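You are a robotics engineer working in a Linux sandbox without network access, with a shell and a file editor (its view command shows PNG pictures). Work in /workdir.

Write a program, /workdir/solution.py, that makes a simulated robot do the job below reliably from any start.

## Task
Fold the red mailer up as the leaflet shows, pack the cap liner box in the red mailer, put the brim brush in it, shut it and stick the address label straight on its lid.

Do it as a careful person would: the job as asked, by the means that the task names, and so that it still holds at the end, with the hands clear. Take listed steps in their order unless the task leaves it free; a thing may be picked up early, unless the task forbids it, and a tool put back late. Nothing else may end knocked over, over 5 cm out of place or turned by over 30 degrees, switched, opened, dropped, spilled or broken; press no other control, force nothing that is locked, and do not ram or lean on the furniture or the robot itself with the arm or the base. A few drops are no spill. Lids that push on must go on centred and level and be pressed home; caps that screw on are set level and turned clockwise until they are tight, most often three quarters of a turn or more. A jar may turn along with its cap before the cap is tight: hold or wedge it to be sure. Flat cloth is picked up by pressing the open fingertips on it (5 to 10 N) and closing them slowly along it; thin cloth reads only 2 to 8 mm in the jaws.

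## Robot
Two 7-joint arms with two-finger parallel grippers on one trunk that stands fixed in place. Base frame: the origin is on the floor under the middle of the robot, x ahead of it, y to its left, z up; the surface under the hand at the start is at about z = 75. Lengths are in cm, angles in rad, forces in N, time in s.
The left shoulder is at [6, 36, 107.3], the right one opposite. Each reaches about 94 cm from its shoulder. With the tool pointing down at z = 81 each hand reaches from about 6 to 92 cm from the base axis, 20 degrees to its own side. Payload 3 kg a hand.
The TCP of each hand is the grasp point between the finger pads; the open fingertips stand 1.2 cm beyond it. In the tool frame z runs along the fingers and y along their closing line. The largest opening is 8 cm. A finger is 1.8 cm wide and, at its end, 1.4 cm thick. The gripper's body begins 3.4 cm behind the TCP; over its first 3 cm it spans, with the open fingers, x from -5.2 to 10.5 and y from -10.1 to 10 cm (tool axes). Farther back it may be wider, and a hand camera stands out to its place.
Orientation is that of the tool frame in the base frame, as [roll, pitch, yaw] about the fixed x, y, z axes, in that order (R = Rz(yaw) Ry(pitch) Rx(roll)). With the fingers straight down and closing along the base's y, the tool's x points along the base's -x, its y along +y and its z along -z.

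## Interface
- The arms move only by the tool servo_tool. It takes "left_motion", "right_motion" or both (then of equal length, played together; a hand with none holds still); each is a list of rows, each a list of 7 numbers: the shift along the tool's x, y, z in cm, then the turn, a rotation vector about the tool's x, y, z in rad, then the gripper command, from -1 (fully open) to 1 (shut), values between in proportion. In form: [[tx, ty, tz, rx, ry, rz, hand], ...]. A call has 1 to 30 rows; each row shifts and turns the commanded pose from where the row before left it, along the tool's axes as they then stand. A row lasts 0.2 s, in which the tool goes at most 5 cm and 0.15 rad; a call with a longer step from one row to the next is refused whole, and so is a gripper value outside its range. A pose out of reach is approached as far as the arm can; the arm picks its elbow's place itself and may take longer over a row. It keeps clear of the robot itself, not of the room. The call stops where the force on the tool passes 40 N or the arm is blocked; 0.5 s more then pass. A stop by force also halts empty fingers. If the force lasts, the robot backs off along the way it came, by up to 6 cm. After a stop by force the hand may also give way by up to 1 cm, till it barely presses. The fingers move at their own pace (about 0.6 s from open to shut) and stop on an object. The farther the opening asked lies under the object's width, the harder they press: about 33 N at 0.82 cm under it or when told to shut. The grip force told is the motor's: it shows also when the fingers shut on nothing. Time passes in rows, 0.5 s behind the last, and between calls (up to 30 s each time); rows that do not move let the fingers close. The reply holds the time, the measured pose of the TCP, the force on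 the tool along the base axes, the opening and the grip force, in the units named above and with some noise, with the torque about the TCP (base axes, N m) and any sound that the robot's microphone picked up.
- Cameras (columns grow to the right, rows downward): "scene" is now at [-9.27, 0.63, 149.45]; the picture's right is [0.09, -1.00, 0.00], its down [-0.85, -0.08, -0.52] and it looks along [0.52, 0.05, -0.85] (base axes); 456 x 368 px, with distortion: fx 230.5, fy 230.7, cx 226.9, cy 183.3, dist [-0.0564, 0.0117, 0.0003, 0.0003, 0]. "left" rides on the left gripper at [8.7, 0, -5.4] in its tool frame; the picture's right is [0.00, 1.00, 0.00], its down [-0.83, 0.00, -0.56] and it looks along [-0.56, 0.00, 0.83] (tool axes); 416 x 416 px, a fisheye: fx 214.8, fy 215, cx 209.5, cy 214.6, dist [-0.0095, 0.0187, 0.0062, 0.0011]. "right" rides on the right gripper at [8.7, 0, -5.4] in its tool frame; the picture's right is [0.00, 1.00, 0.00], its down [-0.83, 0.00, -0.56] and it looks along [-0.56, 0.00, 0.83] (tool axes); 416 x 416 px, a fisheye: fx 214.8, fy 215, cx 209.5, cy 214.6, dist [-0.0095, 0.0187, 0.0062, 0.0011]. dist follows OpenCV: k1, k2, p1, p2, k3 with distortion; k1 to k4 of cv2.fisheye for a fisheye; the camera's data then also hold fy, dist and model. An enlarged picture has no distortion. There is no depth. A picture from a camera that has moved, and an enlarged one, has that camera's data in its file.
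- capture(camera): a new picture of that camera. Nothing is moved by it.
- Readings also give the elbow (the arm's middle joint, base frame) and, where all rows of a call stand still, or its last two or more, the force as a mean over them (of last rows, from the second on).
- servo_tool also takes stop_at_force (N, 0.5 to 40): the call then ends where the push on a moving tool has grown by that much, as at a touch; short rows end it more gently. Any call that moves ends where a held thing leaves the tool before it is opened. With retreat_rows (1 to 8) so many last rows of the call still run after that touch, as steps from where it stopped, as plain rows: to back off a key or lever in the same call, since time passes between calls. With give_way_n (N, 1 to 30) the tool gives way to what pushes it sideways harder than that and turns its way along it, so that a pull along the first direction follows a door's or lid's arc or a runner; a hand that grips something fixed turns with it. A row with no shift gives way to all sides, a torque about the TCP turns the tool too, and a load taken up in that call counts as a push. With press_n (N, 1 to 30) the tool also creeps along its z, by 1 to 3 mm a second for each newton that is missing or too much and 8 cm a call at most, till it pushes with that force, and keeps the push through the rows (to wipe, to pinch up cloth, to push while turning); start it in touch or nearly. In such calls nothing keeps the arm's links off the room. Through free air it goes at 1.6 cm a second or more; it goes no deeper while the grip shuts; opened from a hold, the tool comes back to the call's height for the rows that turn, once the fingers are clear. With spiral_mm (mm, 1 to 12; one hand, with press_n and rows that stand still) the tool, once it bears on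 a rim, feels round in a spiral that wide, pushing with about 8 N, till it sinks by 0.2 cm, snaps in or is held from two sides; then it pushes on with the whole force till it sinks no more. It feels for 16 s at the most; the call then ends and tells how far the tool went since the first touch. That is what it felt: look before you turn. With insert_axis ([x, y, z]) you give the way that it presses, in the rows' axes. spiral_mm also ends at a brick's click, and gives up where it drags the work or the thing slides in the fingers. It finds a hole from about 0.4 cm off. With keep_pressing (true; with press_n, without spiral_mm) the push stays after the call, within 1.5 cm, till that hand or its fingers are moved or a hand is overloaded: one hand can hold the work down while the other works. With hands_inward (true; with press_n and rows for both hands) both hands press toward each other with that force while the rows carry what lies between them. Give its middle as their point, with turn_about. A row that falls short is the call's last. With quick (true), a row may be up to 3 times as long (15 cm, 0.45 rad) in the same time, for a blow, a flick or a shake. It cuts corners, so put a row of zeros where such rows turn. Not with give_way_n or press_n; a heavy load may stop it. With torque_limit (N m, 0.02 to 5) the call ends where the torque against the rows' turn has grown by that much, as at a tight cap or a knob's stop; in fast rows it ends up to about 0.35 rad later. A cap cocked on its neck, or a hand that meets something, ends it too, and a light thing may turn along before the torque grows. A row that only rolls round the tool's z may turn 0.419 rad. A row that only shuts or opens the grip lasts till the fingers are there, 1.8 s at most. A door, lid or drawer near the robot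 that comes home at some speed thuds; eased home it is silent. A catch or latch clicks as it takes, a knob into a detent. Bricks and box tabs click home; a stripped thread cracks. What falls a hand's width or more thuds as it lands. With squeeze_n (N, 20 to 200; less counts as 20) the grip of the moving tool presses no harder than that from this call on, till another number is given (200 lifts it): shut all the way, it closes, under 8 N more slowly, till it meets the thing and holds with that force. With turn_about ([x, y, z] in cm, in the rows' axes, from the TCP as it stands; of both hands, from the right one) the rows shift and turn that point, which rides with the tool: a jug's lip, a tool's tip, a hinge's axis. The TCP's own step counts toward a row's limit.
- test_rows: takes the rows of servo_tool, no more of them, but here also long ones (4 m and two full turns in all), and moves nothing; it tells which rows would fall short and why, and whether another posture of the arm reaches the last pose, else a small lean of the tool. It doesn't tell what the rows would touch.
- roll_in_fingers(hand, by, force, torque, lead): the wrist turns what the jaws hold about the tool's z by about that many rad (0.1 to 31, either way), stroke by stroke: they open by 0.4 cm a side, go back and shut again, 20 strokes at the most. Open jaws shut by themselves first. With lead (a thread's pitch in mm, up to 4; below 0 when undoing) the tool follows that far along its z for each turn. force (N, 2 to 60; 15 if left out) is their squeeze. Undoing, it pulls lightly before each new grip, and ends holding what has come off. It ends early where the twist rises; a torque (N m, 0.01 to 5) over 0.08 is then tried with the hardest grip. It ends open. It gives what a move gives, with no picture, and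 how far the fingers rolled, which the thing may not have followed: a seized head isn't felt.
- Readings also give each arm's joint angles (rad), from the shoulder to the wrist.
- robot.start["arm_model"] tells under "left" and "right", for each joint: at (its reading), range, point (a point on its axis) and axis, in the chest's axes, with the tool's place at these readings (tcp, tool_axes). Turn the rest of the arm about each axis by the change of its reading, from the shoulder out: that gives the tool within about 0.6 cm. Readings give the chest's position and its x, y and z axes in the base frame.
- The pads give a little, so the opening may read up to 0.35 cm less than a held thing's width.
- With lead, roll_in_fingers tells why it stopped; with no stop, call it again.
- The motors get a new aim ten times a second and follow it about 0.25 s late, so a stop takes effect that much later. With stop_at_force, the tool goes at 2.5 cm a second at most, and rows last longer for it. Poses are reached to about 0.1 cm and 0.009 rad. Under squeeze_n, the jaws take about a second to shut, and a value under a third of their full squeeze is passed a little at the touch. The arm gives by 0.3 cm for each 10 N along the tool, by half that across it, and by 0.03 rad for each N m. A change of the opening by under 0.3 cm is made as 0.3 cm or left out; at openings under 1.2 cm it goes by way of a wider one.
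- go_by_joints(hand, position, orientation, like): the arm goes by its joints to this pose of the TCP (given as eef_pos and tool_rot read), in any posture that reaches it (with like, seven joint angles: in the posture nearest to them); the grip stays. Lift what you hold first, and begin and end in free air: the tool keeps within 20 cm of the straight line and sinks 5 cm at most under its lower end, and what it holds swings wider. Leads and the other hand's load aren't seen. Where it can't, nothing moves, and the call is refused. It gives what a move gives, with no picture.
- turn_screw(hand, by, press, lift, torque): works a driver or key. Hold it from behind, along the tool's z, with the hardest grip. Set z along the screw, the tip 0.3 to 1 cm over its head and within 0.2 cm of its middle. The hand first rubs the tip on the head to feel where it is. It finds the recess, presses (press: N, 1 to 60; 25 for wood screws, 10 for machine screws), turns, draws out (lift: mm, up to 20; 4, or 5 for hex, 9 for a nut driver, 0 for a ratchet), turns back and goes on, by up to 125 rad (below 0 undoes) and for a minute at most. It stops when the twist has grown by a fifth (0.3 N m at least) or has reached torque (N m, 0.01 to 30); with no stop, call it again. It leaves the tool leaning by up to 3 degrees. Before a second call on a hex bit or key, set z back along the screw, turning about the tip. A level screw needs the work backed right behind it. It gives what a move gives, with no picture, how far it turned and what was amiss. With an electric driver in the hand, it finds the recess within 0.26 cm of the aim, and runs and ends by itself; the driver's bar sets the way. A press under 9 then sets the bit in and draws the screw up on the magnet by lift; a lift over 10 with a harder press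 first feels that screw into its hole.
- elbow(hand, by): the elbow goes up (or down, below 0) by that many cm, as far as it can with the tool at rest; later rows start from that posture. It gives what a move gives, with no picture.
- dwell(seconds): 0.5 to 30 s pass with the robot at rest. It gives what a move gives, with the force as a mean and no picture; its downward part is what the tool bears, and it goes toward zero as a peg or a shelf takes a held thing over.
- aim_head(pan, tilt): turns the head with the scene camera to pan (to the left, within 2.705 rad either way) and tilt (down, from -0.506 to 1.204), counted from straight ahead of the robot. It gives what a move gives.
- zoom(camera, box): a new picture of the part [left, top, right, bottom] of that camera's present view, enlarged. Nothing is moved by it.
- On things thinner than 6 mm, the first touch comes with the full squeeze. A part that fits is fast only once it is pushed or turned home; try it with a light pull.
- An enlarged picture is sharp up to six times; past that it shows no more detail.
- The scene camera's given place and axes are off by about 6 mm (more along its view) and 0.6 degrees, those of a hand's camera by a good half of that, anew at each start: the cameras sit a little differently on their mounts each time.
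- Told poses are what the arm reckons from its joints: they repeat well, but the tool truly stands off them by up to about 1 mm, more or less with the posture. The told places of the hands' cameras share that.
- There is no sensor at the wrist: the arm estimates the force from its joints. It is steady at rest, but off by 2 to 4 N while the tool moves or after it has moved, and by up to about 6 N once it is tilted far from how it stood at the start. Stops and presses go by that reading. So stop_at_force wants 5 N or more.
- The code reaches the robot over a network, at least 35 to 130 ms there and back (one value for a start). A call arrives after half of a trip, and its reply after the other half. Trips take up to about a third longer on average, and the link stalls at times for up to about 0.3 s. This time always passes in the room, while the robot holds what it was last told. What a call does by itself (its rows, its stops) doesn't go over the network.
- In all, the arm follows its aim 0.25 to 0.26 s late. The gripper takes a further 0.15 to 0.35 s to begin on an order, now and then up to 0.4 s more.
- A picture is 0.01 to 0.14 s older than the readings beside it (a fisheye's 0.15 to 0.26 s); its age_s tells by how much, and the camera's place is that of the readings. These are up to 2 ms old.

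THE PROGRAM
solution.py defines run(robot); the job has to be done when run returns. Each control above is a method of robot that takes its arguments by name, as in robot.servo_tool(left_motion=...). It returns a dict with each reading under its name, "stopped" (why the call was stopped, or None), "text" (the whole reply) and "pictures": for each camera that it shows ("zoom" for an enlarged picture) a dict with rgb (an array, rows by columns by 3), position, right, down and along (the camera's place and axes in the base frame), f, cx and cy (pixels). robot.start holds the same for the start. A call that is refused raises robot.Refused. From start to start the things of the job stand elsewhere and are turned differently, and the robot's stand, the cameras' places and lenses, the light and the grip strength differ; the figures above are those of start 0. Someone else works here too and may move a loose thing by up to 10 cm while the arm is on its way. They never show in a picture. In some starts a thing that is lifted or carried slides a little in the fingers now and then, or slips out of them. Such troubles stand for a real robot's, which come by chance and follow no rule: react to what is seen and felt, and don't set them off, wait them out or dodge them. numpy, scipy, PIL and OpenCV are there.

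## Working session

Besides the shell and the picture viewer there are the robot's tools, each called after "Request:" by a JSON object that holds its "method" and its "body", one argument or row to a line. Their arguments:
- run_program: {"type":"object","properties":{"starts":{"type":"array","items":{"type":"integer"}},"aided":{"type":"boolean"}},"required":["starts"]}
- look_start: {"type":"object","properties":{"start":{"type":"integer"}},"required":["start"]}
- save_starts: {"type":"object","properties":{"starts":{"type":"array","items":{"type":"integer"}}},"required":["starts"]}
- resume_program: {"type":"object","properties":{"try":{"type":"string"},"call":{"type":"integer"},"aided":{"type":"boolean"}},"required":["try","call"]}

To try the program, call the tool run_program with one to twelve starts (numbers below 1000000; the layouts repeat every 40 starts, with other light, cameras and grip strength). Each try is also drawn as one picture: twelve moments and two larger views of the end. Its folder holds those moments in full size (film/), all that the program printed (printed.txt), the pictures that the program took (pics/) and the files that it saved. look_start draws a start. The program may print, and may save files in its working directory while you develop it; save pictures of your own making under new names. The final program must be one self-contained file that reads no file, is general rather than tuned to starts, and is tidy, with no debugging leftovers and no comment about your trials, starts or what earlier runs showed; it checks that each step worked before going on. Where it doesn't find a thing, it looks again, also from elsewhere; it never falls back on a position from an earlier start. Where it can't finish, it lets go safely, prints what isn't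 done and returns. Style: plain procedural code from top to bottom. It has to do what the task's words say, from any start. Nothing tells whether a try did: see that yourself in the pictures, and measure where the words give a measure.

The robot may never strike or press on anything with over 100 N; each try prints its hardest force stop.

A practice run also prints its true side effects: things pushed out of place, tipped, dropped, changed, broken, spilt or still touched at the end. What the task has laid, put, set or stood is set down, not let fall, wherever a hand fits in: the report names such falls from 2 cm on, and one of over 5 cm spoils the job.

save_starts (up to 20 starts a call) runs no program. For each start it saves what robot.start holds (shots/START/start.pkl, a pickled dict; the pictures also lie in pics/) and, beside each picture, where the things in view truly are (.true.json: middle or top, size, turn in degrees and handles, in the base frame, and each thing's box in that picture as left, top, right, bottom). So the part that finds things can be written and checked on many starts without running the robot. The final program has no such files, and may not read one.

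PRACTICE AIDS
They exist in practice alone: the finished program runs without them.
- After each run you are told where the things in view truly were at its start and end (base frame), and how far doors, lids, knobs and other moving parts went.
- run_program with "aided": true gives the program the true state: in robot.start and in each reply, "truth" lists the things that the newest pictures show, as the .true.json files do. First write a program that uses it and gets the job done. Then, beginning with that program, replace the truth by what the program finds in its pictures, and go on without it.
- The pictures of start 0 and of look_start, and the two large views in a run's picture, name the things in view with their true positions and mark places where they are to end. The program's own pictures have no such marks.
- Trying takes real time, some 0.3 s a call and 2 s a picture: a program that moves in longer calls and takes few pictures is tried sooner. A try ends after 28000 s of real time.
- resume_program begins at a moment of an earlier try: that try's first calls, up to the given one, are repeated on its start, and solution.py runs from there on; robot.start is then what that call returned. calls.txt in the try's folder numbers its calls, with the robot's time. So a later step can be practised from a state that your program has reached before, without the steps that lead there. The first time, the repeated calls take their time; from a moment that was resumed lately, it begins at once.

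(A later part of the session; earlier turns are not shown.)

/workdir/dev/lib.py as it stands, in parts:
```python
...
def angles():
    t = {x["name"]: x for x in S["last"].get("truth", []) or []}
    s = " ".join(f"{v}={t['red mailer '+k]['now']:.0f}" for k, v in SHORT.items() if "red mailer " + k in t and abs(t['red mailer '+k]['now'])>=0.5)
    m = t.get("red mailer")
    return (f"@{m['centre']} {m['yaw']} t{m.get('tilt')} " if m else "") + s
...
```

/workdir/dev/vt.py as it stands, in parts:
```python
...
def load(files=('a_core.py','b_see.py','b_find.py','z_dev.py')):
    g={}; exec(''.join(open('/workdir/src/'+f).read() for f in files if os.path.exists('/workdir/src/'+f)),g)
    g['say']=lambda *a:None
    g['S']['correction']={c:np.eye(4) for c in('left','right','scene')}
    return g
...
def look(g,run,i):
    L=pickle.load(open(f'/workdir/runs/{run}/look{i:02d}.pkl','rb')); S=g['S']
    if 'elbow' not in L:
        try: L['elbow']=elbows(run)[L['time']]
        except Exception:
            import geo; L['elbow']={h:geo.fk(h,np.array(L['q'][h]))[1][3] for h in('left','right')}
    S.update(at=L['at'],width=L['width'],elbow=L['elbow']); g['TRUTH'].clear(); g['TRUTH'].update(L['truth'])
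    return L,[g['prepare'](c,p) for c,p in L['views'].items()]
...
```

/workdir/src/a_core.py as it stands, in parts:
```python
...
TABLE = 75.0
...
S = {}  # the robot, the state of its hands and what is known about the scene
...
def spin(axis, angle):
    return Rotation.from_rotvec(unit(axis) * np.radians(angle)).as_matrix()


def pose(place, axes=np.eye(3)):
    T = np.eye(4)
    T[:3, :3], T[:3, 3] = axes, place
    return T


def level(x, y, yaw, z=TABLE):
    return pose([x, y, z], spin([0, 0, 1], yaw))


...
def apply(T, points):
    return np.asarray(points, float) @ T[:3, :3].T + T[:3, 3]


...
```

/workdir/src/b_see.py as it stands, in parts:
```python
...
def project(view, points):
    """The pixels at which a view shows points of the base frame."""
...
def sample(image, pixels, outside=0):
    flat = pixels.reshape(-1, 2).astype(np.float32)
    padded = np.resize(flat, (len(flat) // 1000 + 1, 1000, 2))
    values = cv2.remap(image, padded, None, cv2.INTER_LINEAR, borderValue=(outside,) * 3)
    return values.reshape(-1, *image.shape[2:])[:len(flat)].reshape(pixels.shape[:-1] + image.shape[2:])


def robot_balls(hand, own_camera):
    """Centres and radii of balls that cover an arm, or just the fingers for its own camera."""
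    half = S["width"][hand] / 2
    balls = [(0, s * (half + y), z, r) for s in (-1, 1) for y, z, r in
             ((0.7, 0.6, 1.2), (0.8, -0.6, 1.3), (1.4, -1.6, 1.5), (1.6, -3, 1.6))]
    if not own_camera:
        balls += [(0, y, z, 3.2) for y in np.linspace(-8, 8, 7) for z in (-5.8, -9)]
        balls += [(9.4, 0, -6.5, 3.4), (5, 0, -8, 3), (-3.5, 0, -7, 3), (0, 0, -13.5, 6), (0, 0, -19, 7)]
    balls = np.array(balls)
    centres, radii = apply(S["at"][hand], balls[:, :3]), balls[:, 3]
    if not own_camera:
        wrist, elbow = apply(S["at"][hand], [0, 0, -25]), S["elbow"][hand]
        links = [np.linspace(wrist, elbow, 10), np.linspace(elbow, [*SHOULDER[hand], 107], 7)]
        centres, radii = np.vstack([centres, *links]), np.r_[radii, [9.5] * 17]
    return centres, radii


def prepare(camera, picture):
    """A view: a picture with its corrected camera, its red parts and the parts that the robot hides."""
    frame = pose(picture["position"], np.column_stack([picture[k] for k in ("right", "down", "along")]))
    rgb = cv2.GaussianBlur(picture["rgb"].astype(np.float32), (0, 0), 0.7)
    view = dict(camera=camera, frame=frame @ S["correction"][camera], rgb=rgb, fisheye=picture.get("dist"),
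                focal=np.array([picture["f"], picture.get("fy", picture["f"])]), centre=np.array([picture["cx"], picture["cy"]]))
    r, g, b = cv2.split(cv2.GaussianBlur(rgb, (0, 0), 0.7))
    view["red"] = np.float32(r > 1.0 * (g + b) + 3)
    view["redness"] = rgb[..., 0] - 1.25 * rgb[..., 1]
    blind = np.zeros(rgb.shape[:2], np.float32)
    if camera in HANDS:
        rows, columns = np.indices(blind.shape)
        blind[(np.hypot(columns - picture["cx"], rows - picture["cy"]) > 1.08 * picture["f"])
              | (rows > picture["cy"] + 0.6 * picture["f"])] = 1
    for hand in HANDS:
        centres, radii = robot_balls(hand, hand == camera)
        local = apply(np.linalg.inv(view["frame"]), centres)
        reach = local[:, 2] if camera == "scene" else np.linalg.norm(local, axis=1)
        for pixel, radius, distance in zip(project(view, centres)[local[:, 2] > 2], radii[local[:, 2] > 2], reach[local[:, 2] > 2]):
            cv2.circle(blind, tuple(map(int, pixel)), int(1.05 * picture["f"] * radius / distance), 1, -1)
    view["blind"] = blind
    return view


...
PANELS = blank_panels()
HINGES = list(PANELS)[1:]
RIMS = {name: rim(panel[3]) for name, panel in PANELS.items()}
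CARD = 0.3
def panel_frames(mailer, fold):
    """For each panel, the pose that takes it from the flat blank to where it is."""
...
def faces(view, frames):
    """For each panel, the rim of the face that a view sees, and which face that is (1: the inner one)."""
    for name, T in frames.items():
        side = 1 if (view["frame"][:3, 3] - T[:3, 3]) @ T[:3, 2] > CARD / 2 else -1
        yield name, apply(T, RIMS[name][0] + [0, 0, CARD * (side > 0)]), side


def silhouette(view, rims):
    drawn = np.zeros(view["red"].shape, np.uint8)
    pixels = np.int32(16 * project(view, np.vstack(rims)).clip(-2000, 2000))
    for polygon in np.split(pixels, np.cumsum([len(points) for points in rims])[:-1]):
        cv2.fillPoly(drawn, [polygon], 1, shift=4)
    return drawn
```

View /workdir/m.png

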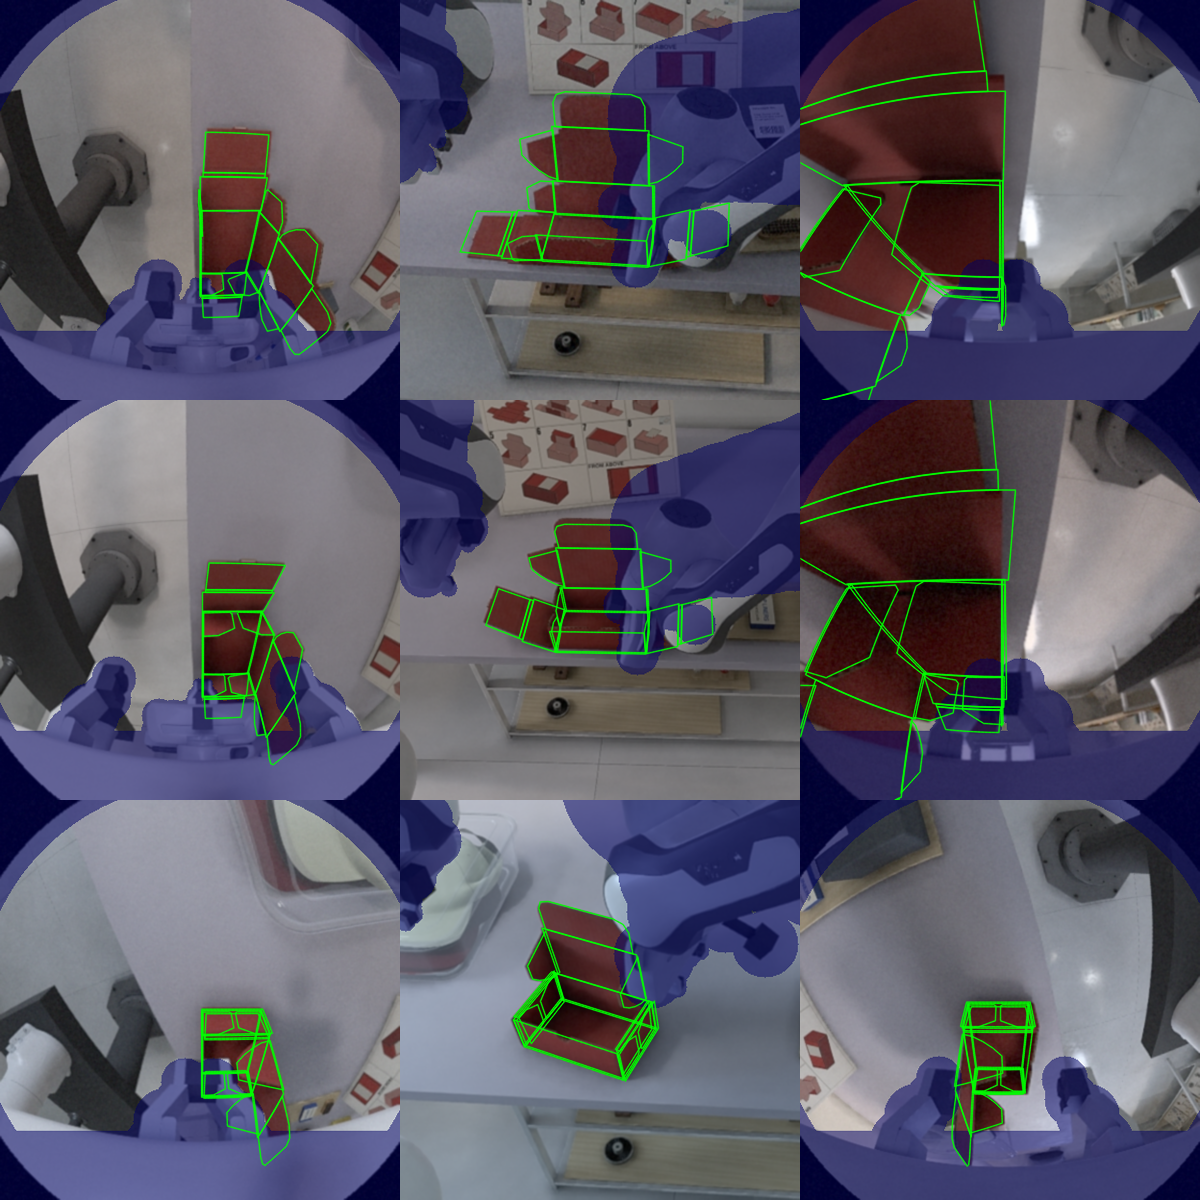

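```bash
cd /workdir/src; sed -i 's/(0, 0, -13.5, 6), (0, 0, -19, 7)\]/(0, 0, -14, 6.5), (0, 0, -19.5, 8)]/' b_see.py; cat >> b_see.py <<'E'


# ---------------------------------------------------------------- fitting the shape to the pictures

def unpack(state):
    """The mailer's pose and folds from a vector of x, y, yaw and the hinges' angles."""
    return level(*state[:3]), dict(zip(HINGES, state[3:]))


def mismatch(views, state):
    """The area (cm2, as a mean over the views) where the drawn mailer and the red in the pictures differ."""
    frames, area = panel_frames(*unpack(state)), 0
    for view in views:
        drawn = silhouette(view, [points for _, points, _ in faces(view, frames)])
        area += (view["stake"].sum() + np.vdot(drawn, view["cost"])) / len(views)
    return area


def search_pose(views, state, reach, turn):
    """The place within reach (cm) and turn (degrees) at which most of the mailer falls on red."""
    frames = panel_frames(np.eye(4), unpack(state)[1])
    inside = []
    for name, T in frames.items():
        corners = RIMS[name][0][::max(len(RIMS[name][0]) // 5, 1)]
        inside += [] if name.endswith("top") else list(apply(T, 0.8 * corners + 0.2 * corners.mean(0)))
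    steps = np.arange(-reach, reach + 0.1, 1.5)
    places = np.array([(state[0] + x, state[1] + y, TABLE) for x in steps for y in steps])
    best = []
    for yaw in state[2] + np.arange(-turn, turn + 1, 8):
        points = places[:, None] + np.array(inside) @ spin([0, 0, 1], yaw).T
        score = sum(sample(np.where(view["blind"] > 0, 0.6, view["red"]).astype(np.float32), project(view, points), 0.6).mean(1)
                    for view in views)
        best.append((score.max(), *places[score.argmax(), :2], yaw))
    return np.r_[max(best)[1:], state[3:]]


def descend(views, state, expected):
    """Changes the pose and the folds one by one for as long as that makes the drawing more like the pictures."""
    def cost(trial):
        return mismatch(views, trial) + 0.03 * np.abs(trial - expected)[3:].sum()

    sizes = np.array([1.2, 1.2, 5] + [6 if name in ("back", "lid") else 0 if name.endswith("top") else 16 for name in HINGES])
    least = cost(state)
    for scale in (1, 1, 0.5, 0.5, 0.25):
        for k in np.flatnonzero(sizes):
            for step in (scale * sizes[k], -scale * sizes[k]):
                moved = False
                while (lower := cost(trial := state + step * np.eye(len(state))[k])) < least - 0.05:
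                    state, least, moved = trial, lower, True
                if moved:
                    break
    return state


def outline_points(view, frames, reach):
    """Points on the drawn mailer's outline, their panels, and the way out of the outline in the picture."""
    seen = list(faces(view, frames))
    drawn = silhouette(view, [points for _, points, _ in seen]).astype(np.float32)
    points = np.vstack([points for _, points, _ in seen])
    along = np.vstack([side * RIMS[name][1] @ frames[name][:3, :3].T for name, _, side in seen])
    points = points + 0.2 * np.vstack([RIMS[name][1] @ frames[name][:3, :3].T for name, _, _ in seen])
    owners = np.repeat(np.arange(len(seen)), [len(rim_points) for _, rim_points, _ in seen])
    pixels = project(view, points)
    tangent = project(view, points + 0.05 * along) - pixels
    length = np.linalg.norm(tangent, axis=1)
    out = tangent[:, ::-1] * [-1, 1] / (length[:, None] + 1e-9)
    keep = (length > 0.05) & (sample(drawn, pixels - 2.5 * out) > 0.9)
    for offset in (1.8, 3.5):
        keep &= sample(drawn, pixels + offset * out) < 0.1
    for offset in (-reach, 0, reach):
        keep &= sample(view["blind"], pixels + offset * out, 1) < 0.5
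    return points[keep], owners[keep], pixels[keep], out[keep]


def edge_offsets(view, pixels, out, reach):
    """How far out from each pixel the red ends (NaN where it does not)."""
    offsets = np.arange(-reach - 2, reach + 2.1, 0.5)
    line = pixels[:, None] + offsets[:, None] * out[:, None]
    aside = out[:, None, ::-1] * [-1, 1]
    redness = sum(sample(view["redness"], line + k * aside) for k in (-1, 0, 1)) / 3
    red = sample(view["red"], line)
    fall = redness[:, 3:-5] - redness[:, 5:-3]
    worth = fall * (red[:, :-8] > 0.5) * (red[:, 8:] < 0.5) / (1 + (offsets[4:-4] / reach) ** 2)
    rows, best = np.arange(len(pixels)), worth.argmax(1).clip(1, fall.shape[1] - 2)
    before, peak, after = (fall[rows, best + k] for k in (-1, 0, 1))
    nudge = (0.25 * (after - before) / np.maximum(2 * peak - before - after, 1e-3)).clip(-0.5, 0.5)
    return np.where(worth[rows, best] > 3, offsets[4:-4][best] + nudge, np.nan)


def carried_by():
    """Row: a panel. Column: a hinge. True where that hinge moves that panel."""
    moved = np.zeros((len(PANELS), len(HINGES)), bool)
    for row, name in enumerate(PANELS):
        while name != "base":
            moved[row, HINGES.index(name)], name = True, PANELS[name][0]
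    return moved


def fit_edges(views, state, expected, calibrate=False):
    """Fits the mailer's outline to the edges of the red. With calibrate, the cameras' mounts are fitted too.

    Returns the state, its standard errors, and the share of the outline that was found where it is drawn.
    """
    cameras, count, moved = list(S["correction"]), len(state), carried_by()
    hinge_spread = [1.0 if calibrate else 4 if name.endswith("top") else 10 for name in HINGES]
    mount_spread = [(0.6 if camera == "scene" else 0.35) if calibrate else 0.04 for camera in cameras for _ in range(6)]
    spread = np.r_[3, 3, 10, hinge_spread, mount_spread, [0.4] * len(views)]
    values = np.r_[state, np.zeros(len(spread) - count)]
    prior = np.r_[state[:3], expected[3:], values[count:]]
    for reach in (12, 12, 8, 8, 5, 3, 3, 3) if calibrate else (7, 5, 4, 3, 3):
        frames = panel_frames(*unpack(values[:count]))
        pivots = np.array([apply(frames[name], [*PANELS[name][1], CARD / 2]) for name in HINGES])
        axes = np.array([frames[name][:3, :2] @ PANELS[name][2] for name in HINGES])
        mounts = [pose(m[:3], cv2.Rodrigues(np.radians(m[3:]))[0]) for m in values[count:count + 18].reshape(3, 6)]
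        slopes, misses = [], []
        for k, view in enumerate(views):
            c = cameras.index(view["camera"])
            view = dict(view, frame=view["frame"] @ mounts[c])
            points, owners, pixels, out = outline_points(view, frames, reach)
            pull = np.stack([((project(view, points + 0.01 * axis) - pixels) * out).sum(1) / 0.01 for axis in np.eye(3)], 1)
            slope = np.zeros((len(points), len(values)))
            slope[:, :2], slope[:, 2] = pull[:, :2], np.radians(np.cross(points - frames["base"][:3, 3], pull)[:, 2])
            slope[:, 3:count] = np.radians((np.cross(points[:, None] - pivots, pull[:, None]) * axes).sum(2)) * moved[owners]
            lever = np.radians(np.cross(points - view["frame"][:3, 3], pull))
            slope[:, count + 6 * c:count + 6 * c + 6] = -np.hstack([pull @ view["frame"][:3, :3], lever @ view["frame"][:3, :3]])
            slope[:, count + 18 + k] = 1
            noise = np.hypot(0.6, 0.1 * np.linalg.norm(pull, axis=1))
            slopes.append(slope / noise[:, None])
            misses.append((edge_offsets(view, pixels, out, reach) - values[count + 18 + k]) / noise)
        slope, miss = np.vstack(slopes), np.concatenate(misses)
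        weight = np.nan_to_num(0.3 / (1 + (miss / (reach / 3)) ** 2))
        normal = (slope.T * weight) @ slope + np.diag(spread ** -2.0)
        values += np.linalg.solve(normal, slope.T @ (weight * np.nan_to_num(miss)) + (prior - values) / spread ** 2)
    if calibrate:
        for camera, mount in zip(cameras, mounts):
            S["correction"][camera] = S["correction"][camera] @ mount
    S["fit"] = values[count:], len(miss)  #dev
    return values[:count], np.sqrt(np.diag(np.linalg.inv(normal)))[:count], (np.abs(miss) < 2).sum() / max(len(miss), 40)


def weigh_pixels(views, state):
    """Notes in each view what a pixel that is wrongly drawn or left out counts for."""
    middle = apply(level(*state[:3]), [0, 3, 4])
    for view in views:
        area = (max(np.linalg.norm(view["frame"][:3, 3] - middle), 12) / view["focal"][0]) ** 2 * (1 - view["blind"])
        view["stake"] = (area * view["red"]).sum()
        view["cost"] = (area * np.where(view["red"] > 0, -1, 0.7)).astype(np.float32)
E
sed -i 's/(view\["stake"\].sum() + /(view["stake"] + /' b_see.py
cat > /workdir/dev/v4.py <<'E'
from vt import *
import time
g=load(); S=g['S']; H=g['HINGES']
def tstate():
    f={k:0 for k in H}; f.update(g['true_folds']()); M=g['true_mailer']()
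    return np.r_[M[:2,3],g['yaw_of'](M),[f[k] for k in H]]
def calib(run):
    S['correction']={c:np.eye(4) for c in('left','right','scene')}
    V=[]
    for i in (1,2,3):
        L,v=look(g,run,i); V+=v if i==1 else v[:2]
    T=tstate(); s0=T.copy(); s0[:3]=(T[0]+9,T[1]-7,0); s0[3:]=0
    s=g['search_pose']([V[0],V[1],V[2]],s0,18,180); g['weigh_pixels'](V,s); c=s[:3]-T[:3]
    s,e,q=g['fit_edges'](V,s,s0,True)
    return s,T,e,q,c
if __name__=='__main__':
  for run in sys.argv[1:]:
    t=time.time(); s,T,e,q,c=calib(run); d=s-T; d[2]=(d[2]+180)%360-180; c[2]=(c[2]+180)%360-180
    print(run,np.round(c,1),np.round(d[:3],2),np.round(e[:3],2),round(q,2),'h',np.abs(d[3:]).max().round(1),'bias',S['fit'][0][18:].round(1),S['fit'][1],round(time.time()-t,1))
E
cd ../dev; OMP_NUM_THREADS=1 python v4.py 077_start{6,7,13,32,33,36} 076_start3 074_start11
```

```text
077_start6 [0.  0.5 0. ] [0.04 0.08 0.2 ] [0.03 0.03 0.1 ] 0.95 h 0.4 bias [-0.2  0.  -0.3 -0.3  0.1 -0.2 -0. ] 1844 1.0
077_start7 [ 0. -1. -2.] [-0.04 -0.01 -0.1 ] [0.03 0.03 0.09] 0.97 h 0.3 bias [0.1 0.  0.3 0.3 0.1 0.3 0. ] 1870 1.0
077_start13 [0.  0.5 1. ] [ 0.08 -0.04  0.  ] [0.03 0.03 0.1 ] 0.97 h 0.6 bias [-0.1 -0.2  0.1 -0.  -0.1 -0.1 -0.2] 1839 1.0
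077_start32 [ 0. -1.  0.] [-0.01  0.08  0.13] [0.03 0.03 0.1 ] 0.98 h 0.3 bias [-0.   0.2  0.   0.1  0.4  0.   0.3] 1849 1.0
077_start33 [  7.5  -2.5 114. ] [  6.41  -2.61 109.39] [0.09 0.08 0.22] 0.16 h 2.2 bias [ 0.3  0.2  0.2  0.   0.2 -0.2  0.1] 1872 0.7
077_start36 [ 1.5 -1.   6. ] [ 0.01 -0.06  0.01] [0.03 0.03 0.1 ] 0.96 h 0.4 bias [-0.2  0.  -0.1 -0.1  0.  -0.2 -0.1] 1844 0.7
076_start3 [ 0. -1.  3.] [-0.09 -0.01 -0.44] [0.03 0.03 0.1 ] 0.97 h 0.6 bias [ 0.1 -0.   0.2  0.2  0.2  0.2  0. ] 1821 0.8
074_start11 [ 0. -1.  3.] [-0.03  0.01 -0.01] [0.03 0.03 0.1 ] 0.95 h 0.7 bias [-0.3 -0.3 -0.  -0.2 -0.2 -0.1 -0.2] 1810 0.7
```

```bash
cd /workdir; ls; wc -l src/*.py dev/vt.py dev/v4.py; cat src/mk; cat src/a_core.py
```

```text
__pycache__
callat
dev
last
lastn
lat
ll
lq
m.png
m1.png
pics
runs
shots
shots.jpg
show
solution.py
src
start0
tape
  226 src/a_core.py
  280 src/b_see.py
  540 src/c_fold.py
  155 src/d_pack.py
  101 src/dry.py
   70 src/y_truth.py
  103 src/z_dev.py
   34 dev/vt.py
   19 dev/v4.py
 1528 total
#!/bin/bash
cd /workdir/src; cat a_core.py c_fold.py d_pack.py z_dev.py ../dev/laytab.py y_truth.py "$@" > ../solution.py; python -m py_compile ../solution.py
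"""Fold the red mailer, pack the liner box and the brush, shut it and label it.

Lengths are in cm and angles in degrees unless they go to the robot. The mailer's
frame lies on the table under the middle of its base: x to the right as seen from
its front wall, y toward its lid, z up.
"""
import re

import cv2
import numpy as np
from scipy.spatial.transform import Rotation

TABLE = 75.0
HANDS = ("left", "right")
SIGN = {"left": -1, "right": 1}
OTHER = {"left": "right", "right": "left"}
SHOULDER = {"left": np.array([6.0, 36.0]), "right": np.array([6.0, -36.0])}
DOWN = (0, 0, -1)

S = {}  # the robot, the state of its hands and what is known about the scene


class Setback(Exception):
    """A step went wrong, and may be tried again from a fresh look."""


class Unfinished(Exception):
    """The job cannot be carried on."""


# ---------------------------------------------------------------- geometry

def sind(a):
    return np.sin(np.radians(a))


def cosd(a):
    return np.cos(np.radians(a))


def unit(v):
    return np.asarray(v, float) / np.linalg.norm(v)


def spin(axis, angle):
    return Rotation.from_rotvec(unit(axis) * np.radians(angle)).as_matrix()


def pose(place, axes=np.eye(3)):
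    T = np.eye(4)
    T[:3, :3], T[:3, 3] = axes, place
    return T


def level(x, y, yaw, z=TABLE):
    return pose([x, y, z], spin([0, 0, 1], yaw))


def yaw_of(T):
    return np.degrees(np.arctan2(T[1, 0], T[0, 0]))


def apply(T, points):
    return np.asarray(points, float) @ T[:3, :3].T + T[:3, 3]


def between(A, B, share):
    twist = Rotation.from_matrix(A[:3, :3].T @ B[:3, :3]).as_rotvec()
    return pose(A[:3, 3] + share * (B[:3, 3] - A[:3, 3]),
                A[:3, :3] @ Rotation.from_rotvec(share * twist).as_matrix())


def gap(A, B):
    """Distance (cm) and turn (rad) between two poses."""
    return (np.linalg.norm(A[:3, 3] - B[:3, 3]),
            Rotation.from_matrix(A[:3, :3].T @ B[:3, :3]).magnitude())


def tool(tips, along, closing, frame=None):
    """Tool pose from the fingertips' place, the fingers' direction and their closing line.

    All are given in the mailer's frame unless another is named. The hand's camera
    comes to lie on the side of closing x along.
    """
    z = unit(along)
    x = unit(np.cross(closing, z))
    T = pose(np.asarray(tips, float) - 1.2 * z, np.column_stack([x, np.cross(z, x), z]))
    return (S["mailer"] if frame is None else frame) @ T


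def raised(T, height):
    return pose([0, 0, height]) @ T


def shifted(T, offset):
    """T moved along the mailer's axes."""
    return pose(S["mailer"][:3, :3] @ offset) @ T


def drawn_back(T, length):
    return T @ pose([0, 0, -length])


def leaned(T, angle):
    """T turned about the fingertips so that the wrist goes toward the camera's side."""
    return T @ pose([0, 0, 1.2], spin([0, 1, 0], -angle)) @ pose([0, 0, -1.2])


# ---------------------------------------------------------------- moving the hands

def read(reply):
    for hand in HANDS:
        axes = Rotation.from_euler("xyz", reply[hand + "_tool_rot"]).as_matrix()
        S["at"][hand] = pose(reply[hand + "_eef_pos"], axes)
        S["force"][hand] = np.array(reply[hand + "_wrist_force"], float)
        S["width"][hand] = reply[hand + "_width"]
    S["last"] = reply  #dev
    return reply["text"]


def aim(hand):
    return S["aim"][hand]


def wait(seconds):
    read(S["robot"].dwell(seconds=seconds))
    for hand in HANDS:
        load = np.linalg.norm(S["force"][hand])
        if load < 5 and max(np.divide(gap(S["at"][hand], aim(hand)), (0.15 + 0.03 * load, 0.03))) > 1:
            say(f"  drift {hand}", fmt(gap(S["at"][hand], aim(hand)), 3), S["last"]["time"])  #dev
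            S["aim"][hand] = S["at"][hand]


def into_rows(ways, step, turn):
    """Cuts the hands' ways into equally many (pose, opening) rows."""
    last = {hand: (aim(hand), S["opening"][hand]) for hand in ways}
    rows = {hand: [] for hand in ways}
    for i in range(max(map(len, ways.values()))):
        goal = {}
        for hand, way in ways.items():
            point = way[min(i, len(way) - 1)]
            goal[hand] = point if isinstance(point, tuple) else (point, last[hand][1])
        size = max(max(np.divide(gap(last[hand][0], goal[hand][0]), (step, turn))) for hand in ways)
        count = max(1, int(np.ceil(size - 1e-6)))
        for hand in ways:
            (A, a), (B, b) = last[hand], goal[hand]
            rows[hand] += [(between(A, B, k / count), a + (b - a) * k / count) for k in range(1, count + 1)]
        last = goal
    return rows


def move(ways, step=4.0, turn=0.145, **options):
    """Takes each hand named along its list of poses or (pose, opening) pairs.

    step and turn are the most it does in one row. Returns the robot's words.
    """
    words, stops = "", 0
    while True:
        rows = into_rows(ways, step, turn)
        motions = {}
        for hand in rows:
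            motions[hand + "_motion"] = []
            for T, opening in rows[hand][:30]:
                D = np.linalg.inv(aim(hand)) @ T
                grip = np.clip(1 - opening / 4, -1, 1)
                row = [*D[:3, 3], *Rotation.from_matrix(D[:3, :3]).as_rotvec(), grip]
                motions[hand + "_motion"].append([float(v) for v in row])
                S["aim"][hand], S["opening"][hand] = T, opening
        reply = S["robot"].servo_tool(**motions, **options)
        words += read(reply)
        heard(reply)  #dev
        missed = False
        for hand in HANDS:
            short = any(key.startswith(hand + " hand") for key in reply)
            if reply["stopped"] or short:
                missed |= short and max(np.divide(gap(S["at"][hand], aim(hand)), (1.5, 0.1))) > 1
                S["aim"][hand] = S["at"][hand]
        done = 30
        if reply["stopped"]:
            stops += 1
            row = re.search(r"row (\d+)", reply["stopped"])
            done = int(row.group(1)) - 1 if row else 0
        if stops > 1 or missed:
            raise Setback("a hand could not go its way")
        ways = {hand: rows[hand][done:] for hand in rows}
        if not any(ways.values()):
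            return words


def go(hand, *way, **options):
    return move({hand: list(way)}, **options)


def jaws(hand, opening, rows=1, **options):
    return go(hand, *[(aim(hand), opening)] * rows, **options)


def travel(hand, T, opening, lift=3.0):
    """Up, over and down to T; a long turn goes with the camera toward the robot."""
    A = aim(hand)
    height = max(A[2, 3], T[2, 3]) + lift
    way = [raised(A, height - A[2, 3]), raised(T, height - T[2, 3]), T]
    if gap(A, T)[1] > 1.9:
        way.insert(1, tool([*(A[:2, 3] + T[:2, 3]) / 2, height - 1.2], DOWN, [0, 1, 0], np.eye(4)))
    go(hand, *[(P, opening) for P in way], step=4.5)


def lift_off(hand, height):
    go(hand, *[raised(aim(hand), z) for z in (0.4, 0.9, 1.8, height)], step=3)


def let_go(hand, opening=3.0):
    jaws(hand, opening)
    go(hand, drawn_back(aim(hand), 5), step=3)


def parked(hand, y=-5, z=21):
    """Beside the mailer and above it, with the camera looking in at it."""
    s = SIGN[hand]
    T = tool([19 * s, y, z], DOWN, [0, -s, 0])
    return pose([max(45 - T[0, 3], 0), 0, 0]) @ T


def park(*hands):
    move({hand: [raised(aim(hand), 4), parked(hand)] for hand in hands})
```

```bash
cd /workdir; cat src/b_see.py
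```

```text
# ---------------------------------------------------------------- cameras

def project(view, points):
    """The pixels at which a view shows points of the base frame."""
    local = (points - view["frame"][:3, 3]) @ view["frame"][:3, :3]
    if view["fisheye"] is None:
        scale = 1 / np.maximum(local[..., 2], 1)
    else:
        radial = np.hypot(local[..., 0], local[..., 1]) + 1e-9
        angle = np.minimum(np.arctan2(radial, local[..., 2]), 1.6)
        scale = angle * np.polyval([*view["fisheye"][::-1], 1], angle ** 2) / radial
    return local[..., :2] * scale[..., None] * view["focal"] + view["centre"]


def sample(image, pixels, outside=0):
    flat = pixels.reshape(-1, 2).astype(np.float32)
    padded = np.resize(flat, (len(flat) // 1000 + 1, 1000, 2))
    values = cv2.remap(image, padded, None, cv2.INTER_LINEAR, borderValue=(outside,) * 3)
    return values.reshape(-1, *image.shape[2:])[:len(flat)].reshape(pixels.shape[:-1] + image.shape[2:])


def robot_balls(hand, own_camera):
    """Centres and radii of balls that cover an arm, or just the fingers for its own camera."""
    half = S["width"][hand] / 2
    balls = [(0, s * (half + y), z, r) for s in (-1, 1) for y, z, r in
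             ((0.7, 0.6, 1.2), (0.8, -0.6, 1.3), (1.4, -1.6, 1.5), (1.6, -3, 1.6))]
    if not own_camera:
        balls += [(0, y, z, 3.2) for y in np.linspace(-8, 8, 7) for z in (-5.8, -9)]
        balls += [(9.4, 0, -6.5, 3.4), (5, 0, -8, 3), (-3.5, 0, -7, 3), (0, 0, -14, 6.5), (0, 0, -19.5, 8)]
    balls = np.array(balls)
    centres, radii = apply(S["at"][hand], balls[:, :3]), balls[:, 3]
    if not own_camera:
        wrist, elbow = apply(S["at"][hand], [0, 0, -25]), S["elbow"][hand]
        links = [np.linspace(wrist, elbow, 10), np.linspace(elbow, [*SHOULDER[hand], 107], 7)]
        centres, radii = np.vstack([centres, *links]), np.r_[radii, [9.5] * 17]
    return centres, radii


def prepare(camera, picture):
    """A view: a picture with its corrected camera, its red parts and the parts that the robot hides."""
    frame = pose(picture["position"], np.column_stack([picture[k] for k in ("right", "down", "along")]))
    rgb = cv2.GaussianBlur(picture["rgb"].astype(np.float32), (0, 0), 0.7)
    view = dict(camera=camera, frame=frame @ S["correction"][camera], rgb=rgb, fisheye=picture.get("dist"),
                focal=np.array([picture["f"], picture.get("fy", picture["f"])]), centre=np.array([picture["cx"], picture["cy"]]))
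    r, g, b = cv2.split(cv2.GaussianBlur(rgb, (0, 0), 0.7))
    view["red"] = np.float32(r > 1.0 * (g + b) + 3)
    view["redness"] = rgb[..., 0] - 1.25 * rgb[..., 1]
    blind = np.zeros(rgb.shape[:2], np.float32)
    if camera in HANDS:
        rows, columns = np.indices(blind.shape)
        blind[(np.hypot(columns - picture["cx"], rows - picture["cy"]) > 1.08 * picture["f"])
              | (rows > picture["cy"] + 0.6 * picture["f"])] = 1
    for hand in HANDS:
        centres, radii = robot_balls(hand, hand == camera)
        local = apply(np.linalg.inv(view["frame"]), centres)
        reach = local[:, 2] if camera == "scene" else np.linalg.norm(local, axis=1)
        for pixel, radius, distance in zip(project(view, centres)[local[:, 2] > 2], radii[local[:, 2] > 2], reach[local[:, 2] > 2]):
            cv2.circle(blind, tuple(map(int, pixel)), int(1.05 * picture["f"] * radius / distance), 1, -1)
    view["blind"] = blind
    return view


# ---------------------------------------------------------------- the mailer's shape

def oblong(x0, x1, y0, y1):
    return [(x0, y0), (x1, y0), (x1, y1), (x0, y1)]


def blank_panels():
    """name: (parent, a point on its hinge, the hinge's direction, outline), all in the flat blank."""
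    tuck = [(6.8, 20.46), (6.8, 24.3), (6.2, 25.6), (4.8, 26.1)]
    panels = {
        "base": (None, (0, 0), (1, 0), oblong(-8.32, 8.32, -4.9, 4.9)),
        "front": ("base", (0, -4.9), (-1, 0), oblong(-8.15, 8.15, -11, -4.9)),
        "back": ("base", (0, 4.9), (1, 0), oblong(-8.15, 8.15, 4.9, 11)),
        "lid": ("back", (0, 11), (1, 0), oblong(-7.35, 7.35, 11, 20.46)),
        "tuck": ("lid", (0, 20.46), (1, 0), tuck + [(-x, y) for x, y in tuck[::-1]]),
    }
    ear = [(8, 5.25), (12.2, 5.25), (12.55, 5.6), (12.55, 9.3), (10.1, 10.75), (8, 10.85)]
    wing = [(7.2, 11.3), (8.6, 11.75), (10.1, 12.8), (11.4, 14), (12.5, 15.4), (12.5, 18.1), (7.2, 19.9)]
    for side, s in SIGN.items():
        for name, parent, outline in (
                ("front ear", "front", [(x, -y) for x, y in ear]), ("back ear", "back", ear), ("wing", "lid", wing),
                ("outer", "base", oblong(8.32, 14.43, -5.07, 5.07)), ("top", side + " outer", oblong(14.43, 15.1, -4.65, 4.65)),
                ("inner", side + " top", [(15.1, -4.62), (21.1, -4.35), (21.1, 4.35), (15.1, 4.62)])):
            panels[f"{side} {name}"] = (parent, (s * outline[0][0], 0), (0, -s), [(s * x, y) for x, y in outline])
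    return panels


def rim(outline):
    """Points along an outline, anticlockwise, and its direction at each of them."""
    corners = np.array(outline, float)
    if cv2.contourArea(np.float32(corners), True) < 0:
        corners = corners[::-1]
    points, directions = [], []
    for a, b in zip(corners, np.roll(corners, -1, 0)):
        count = int(np.linalg.norm(b - a) / 0.6) + 1
        points += [(*(a + (b - a) * k / count), 0) for k in range(count)]
        directions += [(*unit(b - a), 0)] * count
    return np.array(points), np.array(directions)


PANELS = blank_panels()
HINGES = list(PANELS)[1:]
RIMS = {name: rim(panel[3]) for name, panel in PANELS.items()}
CARD = 0.3


def panel_frames(mailer, fold):
    """For each panel, the pose that takes it from the flat blank to where it is."""
    frames = {"base": mailer}
    for name in HINGES:
        parent, point, axis, _ = PANELS[name]
        turn, point = cv2.Rodrigues(np.radians(fold[name]) * np.array([*axis, 0.0]))[0], np.array([*point, CARD / 2])
        frames[name] = frames[parent] @ pose(point - turn @ point, turn)
    return frames


def faces(view, frames):
    """For each panel, the rim of the face that a view sees, and which face that is (1: the inner one)."""
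    for name, T in frames.items():
        side = 1 if (view["frame"][:3, 3] - T[:3, 3]) @ T[:3, 2] > CARD / 2 else -1
        yield name, apply(T, RIMS[name][0] + [0, 0, CARD * (side > 0)]), side


def silhouette(view, rims):
    drawn = np.zeros(view["red"].shape, np.uint8)
    pixels = np.int32(16 * project(view, np.vstack(rims)).clip(-2000, 2000))
    for polygon in np.split(pixels, np.cumsum([len(points) for points in rims])[:-1]):
        cv2.fillPoly(drawn, [polygon], 1, shift=4)
    return drawn


# ---------------------------------------------------------------- fitting the shape to the pictures

def unpack(state):
    """The mailer's pose and folds from a vector of x, y, yaw and the hinges' angles."""
    return level(*state[:3]), dict(zip(HINGES, state[3:]))


def mismatch(views, state):
    """The area (cm2, as a mean over the views) where the drawn mailer and the red in the pictures differ."""
    frames, area = panel_frames(*unpack(state)), 0
    for view in views:
        drawn = silhouette(view, [points for _, points, _ in faces(view, frames)])
        area += (view["stake"] + np.vdot(drawn, view["cost"])) / len(views)
    return area


def search_pose(views, state, reach, turn):
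    """The place within reach (cm) and turn (degrees) at which most of the mailer falls on red."""
    frames = panel_frames(np.eye(4), unpack(state)[1])
    inside = []
    for name, T in frames.items():
        corners = RIMS[name][0][::max(len(RIMS[name][0]) // 5, 1)]
        inside += [] if name.endswith("top") else list(apply(T, 0.8 * corners + 0.2 * corners.mean(0)))
    steps = np.arange(-reach, reach + 0.1, 1.5)
    places = np.array([(state[0] + x, state[1] + y, TABLE) for x in steps for y in steps])
    best = []
    for yaw in state[2] + np.arange(-turn, turn + 1, 8):
        points = places[:, None] + np.array(inside) @ spin([0, 0, 1], yaw).T
        score = sum(sample(np.where(view["blind"] > 0, 0.6, view["red"]).astype(np.float32), project(view, points), 0.6).mean(1)
                    for view in views)
        best.append((score.max(), *places[score.argmax(), :2], yaw))
    return np.r_[max(best)[1:], state[3:]]


def descend(views, state, expected):
    """Changes the pose and the folds one by one for as long as that makes the drawing more like the pictures."""
    def cost(trial):
        return mismatch(views, trial) + 0.03 * np.abs(trial - expected)[3:].sum()

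    sizes = np.array([1.2, 1.2, 5] + [6 if name in ("back", "lid") else 0 if name.endswith("top") else 16 for name in HINGES])
    least = cost(state)
    for scale in (1, 1, 0.5, 0.5, 0.25):
        for k in np.flatnonzero(sizes):
            for step in (scale * sizes[k], -scale * sizes[k]):
                moved = False
                while (lower := cost(trial := state + step * np.eye(len(state))[k])) < least - 0.05:
                    state, least, moved = trial, lower, True
                if moved:
                    break
    return state


def outline_points(view, frames, reach):
    """Points on the drawn mailer's outline, their panels, and the way out of the outline in the picture."""
    seen = list(faces(view, frames))
    drawn = silhouette(view, [points for _, points, _ in seen]).astype(np.float32)
    points = np.vstack([points for _, points, _ in seen])
    along = np.vstack([side * RIMS[name][1] @ frames[name][:3, :3].T for name, _, side in seen])
    points = points + 0.2 * np.vstack([RIMS[name][1] @ frames[name][:3, :3].T for name, _, _ in seen])
    owners = np.repeat(np.arange(len(seen)), [len(rim_points) for _, rim_points, _ in seen])
    pixels = project(view, points)
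    tangent = project(view, points + 0.05 * along) - pixels
    length = np.linalg.norm(tangent, axis=1)
    out = tangent[:, ::-1] * [-1, 1] / (length[:, None] + 1e-9)
    keep = (length > 0.05) & (sample(drawn, pixels - 2.5 * out) > 0.9)
    for offset in (1.8, 3.5):
        keep &= sample(drawn, pixels + offset * out) < 0.1
    for offset in (-reach, 0, reach):
        keep &= sample(view["blind"], pixels + offset * out, 1) < 0.5
    return points[keep], owners[keep], pixels[keep], out[keep]


def edge_offsets(view, pixels, out, reach):
    """How far out from each pixel the red ends (NaN where it does not)."""
    offsets = np.arange(-reach - 2, reach + 2.1, 0.5)
    line = pixels[:, None] + offsets[:, None] * out[:, None]
    aside = out[:, None, ::-1] * [-1, 1]
    redness = sum(sample(view["redness"], line + k * aside) for k in (-1, 0, 1)) / 3
    red = sample(view["red"], line)
    fall = redness[:, 3:-5] - redness[:, 5:-3]
    worth = fall * (red[:, :-8] > 0.5) * (red[:, 8:] < 0.5) / (1 + (offsets[4:-4] / reach) ** 2)
    rows, best = np.arange(len(pixels)), worth.argmax(1).clip(1, fall.shape[1] - 2)
    before, peak, after = (fall[rows, best + k] for k in (-1, 0, 1))
    nudge = (0.25 * (after - before) / np.maximum(2 * peak - before - after, 1e-3)).clip(-0.5, 0.5)
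    return np.where(worth[rows, best] > 3, offsets[4:-4][best] + nudge, np.nan)


def carried_by():
    """Row: a panel. Column: a hinge. True where that hinge moves that panel."""
    moved = np.zeros((len(PANELS), len(HINGES)), bool)
    for row, name in enumerate(PANELS):
        while name != "base":
            moved[row, HINGES.index(name)], name = True, PANELS[name][0]
    return moved


def fit_edges(views, state, expected, calibrate=False):
    """Fits the mailer's outline to the edges of the red. With calibrate, the cameras' mounts are fitted too.

    Returns the state, its standard errors, and the share of the outline that was found where it is drawn.
    """
    cameras, count, moved = list(S["correction"]), len(state), carried_by()
    hinge_spread = [1.0 if calibrate else 4 if name.endswith("top") else 10 for name in HINGES]
    mount_spread = [(0.6 if camera == "scene" else 0.35) if calibrate else 0.04 for camera in cameras for _ in range(6)]
    spread = np.r_[3, 3, 10, hinge_spread, mount_spread, [0.4] * len(views)]
    values = np.r_[state, np.zeros(len(spread) - count)]
    prior = np.r_[state[:3], expected[3:], values[count:]]
    for reach in (12, 12, 8, 8, 5, 3, 3, 3) if calibrate else (7, 5, 4, 3, 3):
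        frames = panel_frames(*unpack(values[:count]))
        pivots = np.array([apply(frames[name], [*PANELS[name][1], CARD / 2]) for name in HINGES])
        axes = np.array([frames[name][:3, :2] @ PANELS[name][2] for name in HINGES])
        mounts = [pose(m[:3], cv2.Rodrigues(np.radians(m[3:]))[0]) for m in values[count:count + 18].reshape(3, 6)]
        slopes, misses = [], []
        for k, view in enumerate(views):
            c = cameras.index(view["camera"])
            view = dict(view, frame=view["frame"] @ mounts[c])
            points, owners, pixels, out = outline_points(view, frames, reach)
            pull = np.stack([((project(view, points + 0.01 * axis) - pixels) * out).sum(1) / 0.01 for axis in np.eye(3)], 1)
            slope = np.zeros((len(points), len(values)))
            slope[:, :2], slope[:, 2] = pull[:, :2], np.radians(np.cross(points - frames["base"][:3, 3], pull)[:, 2])
            slope[:, 3:count] = np.radians((np.cross(points[:, None] - pivots, pull[:, None]) * axes).sum(2)) * moved[owners]
            lever = np.radians(np.cross(points - view["frame"][:3, 3], pull))
            slope[:, count + 6 * c:count + 6 * c + 6] = -np.hstack([pull @ view["frame"][:3, :3], lever @ view["frame"][:3, :3]])
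            slope[:, count + 18 + k] = 1
            noise = np.hypot(0.6, 0.1 * np.linalg.norm(pull, axis=1))
            slopes.append(slope / noise[:, None])
            misses.append((edge_offsets(view, pixels, out, reach) - values[count + 18 + k]) / noise)
        slope, miss = np.vstack(slopes), np.concatenate(misses)
        weight = np.nan_to_num(0.3 / (1 + (miss / (reach / 3)) ** 2))
        normal = (slope.T * weight) @ slope + np.diag(spread ** -2.0)
        values += np.linalg.solve(normal, slope.T @ (weight * np.nan_to_num(miss)) + (prior - values) / spread ** 2)
    if calibrate:
        for camera, mount in zip(cameras, mounts):
            S["correction"][camera] = S["correction"][camera] @ mount
    S["fit"] = values[count:], len(miss)  #dev
    return values[:count], np.sqrt(np.diag(np.linalg.inv(normal)))[:count], (np.abs(miss) < 2).sum() / max(len(miss), 40)


def weigh_pixels(views, state):
    """Notes in each view what a pixel that is wrongly drawn or left out counts for."""
    middle = apply(level(*state[:3]), [0, 3, 4])
    for view in views:
        area = (max(np.linalg.norm(view["frame"][:3, 3] - middle), 12) / view["focal"][0]) ** 2 * (1 - view["blind"])
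        view["stake"] = (area * view["red"]).sum()
        view["cost"] = (area * np.where(view["red"] > 0, -1, 0.7)).astype(np.float32)
```

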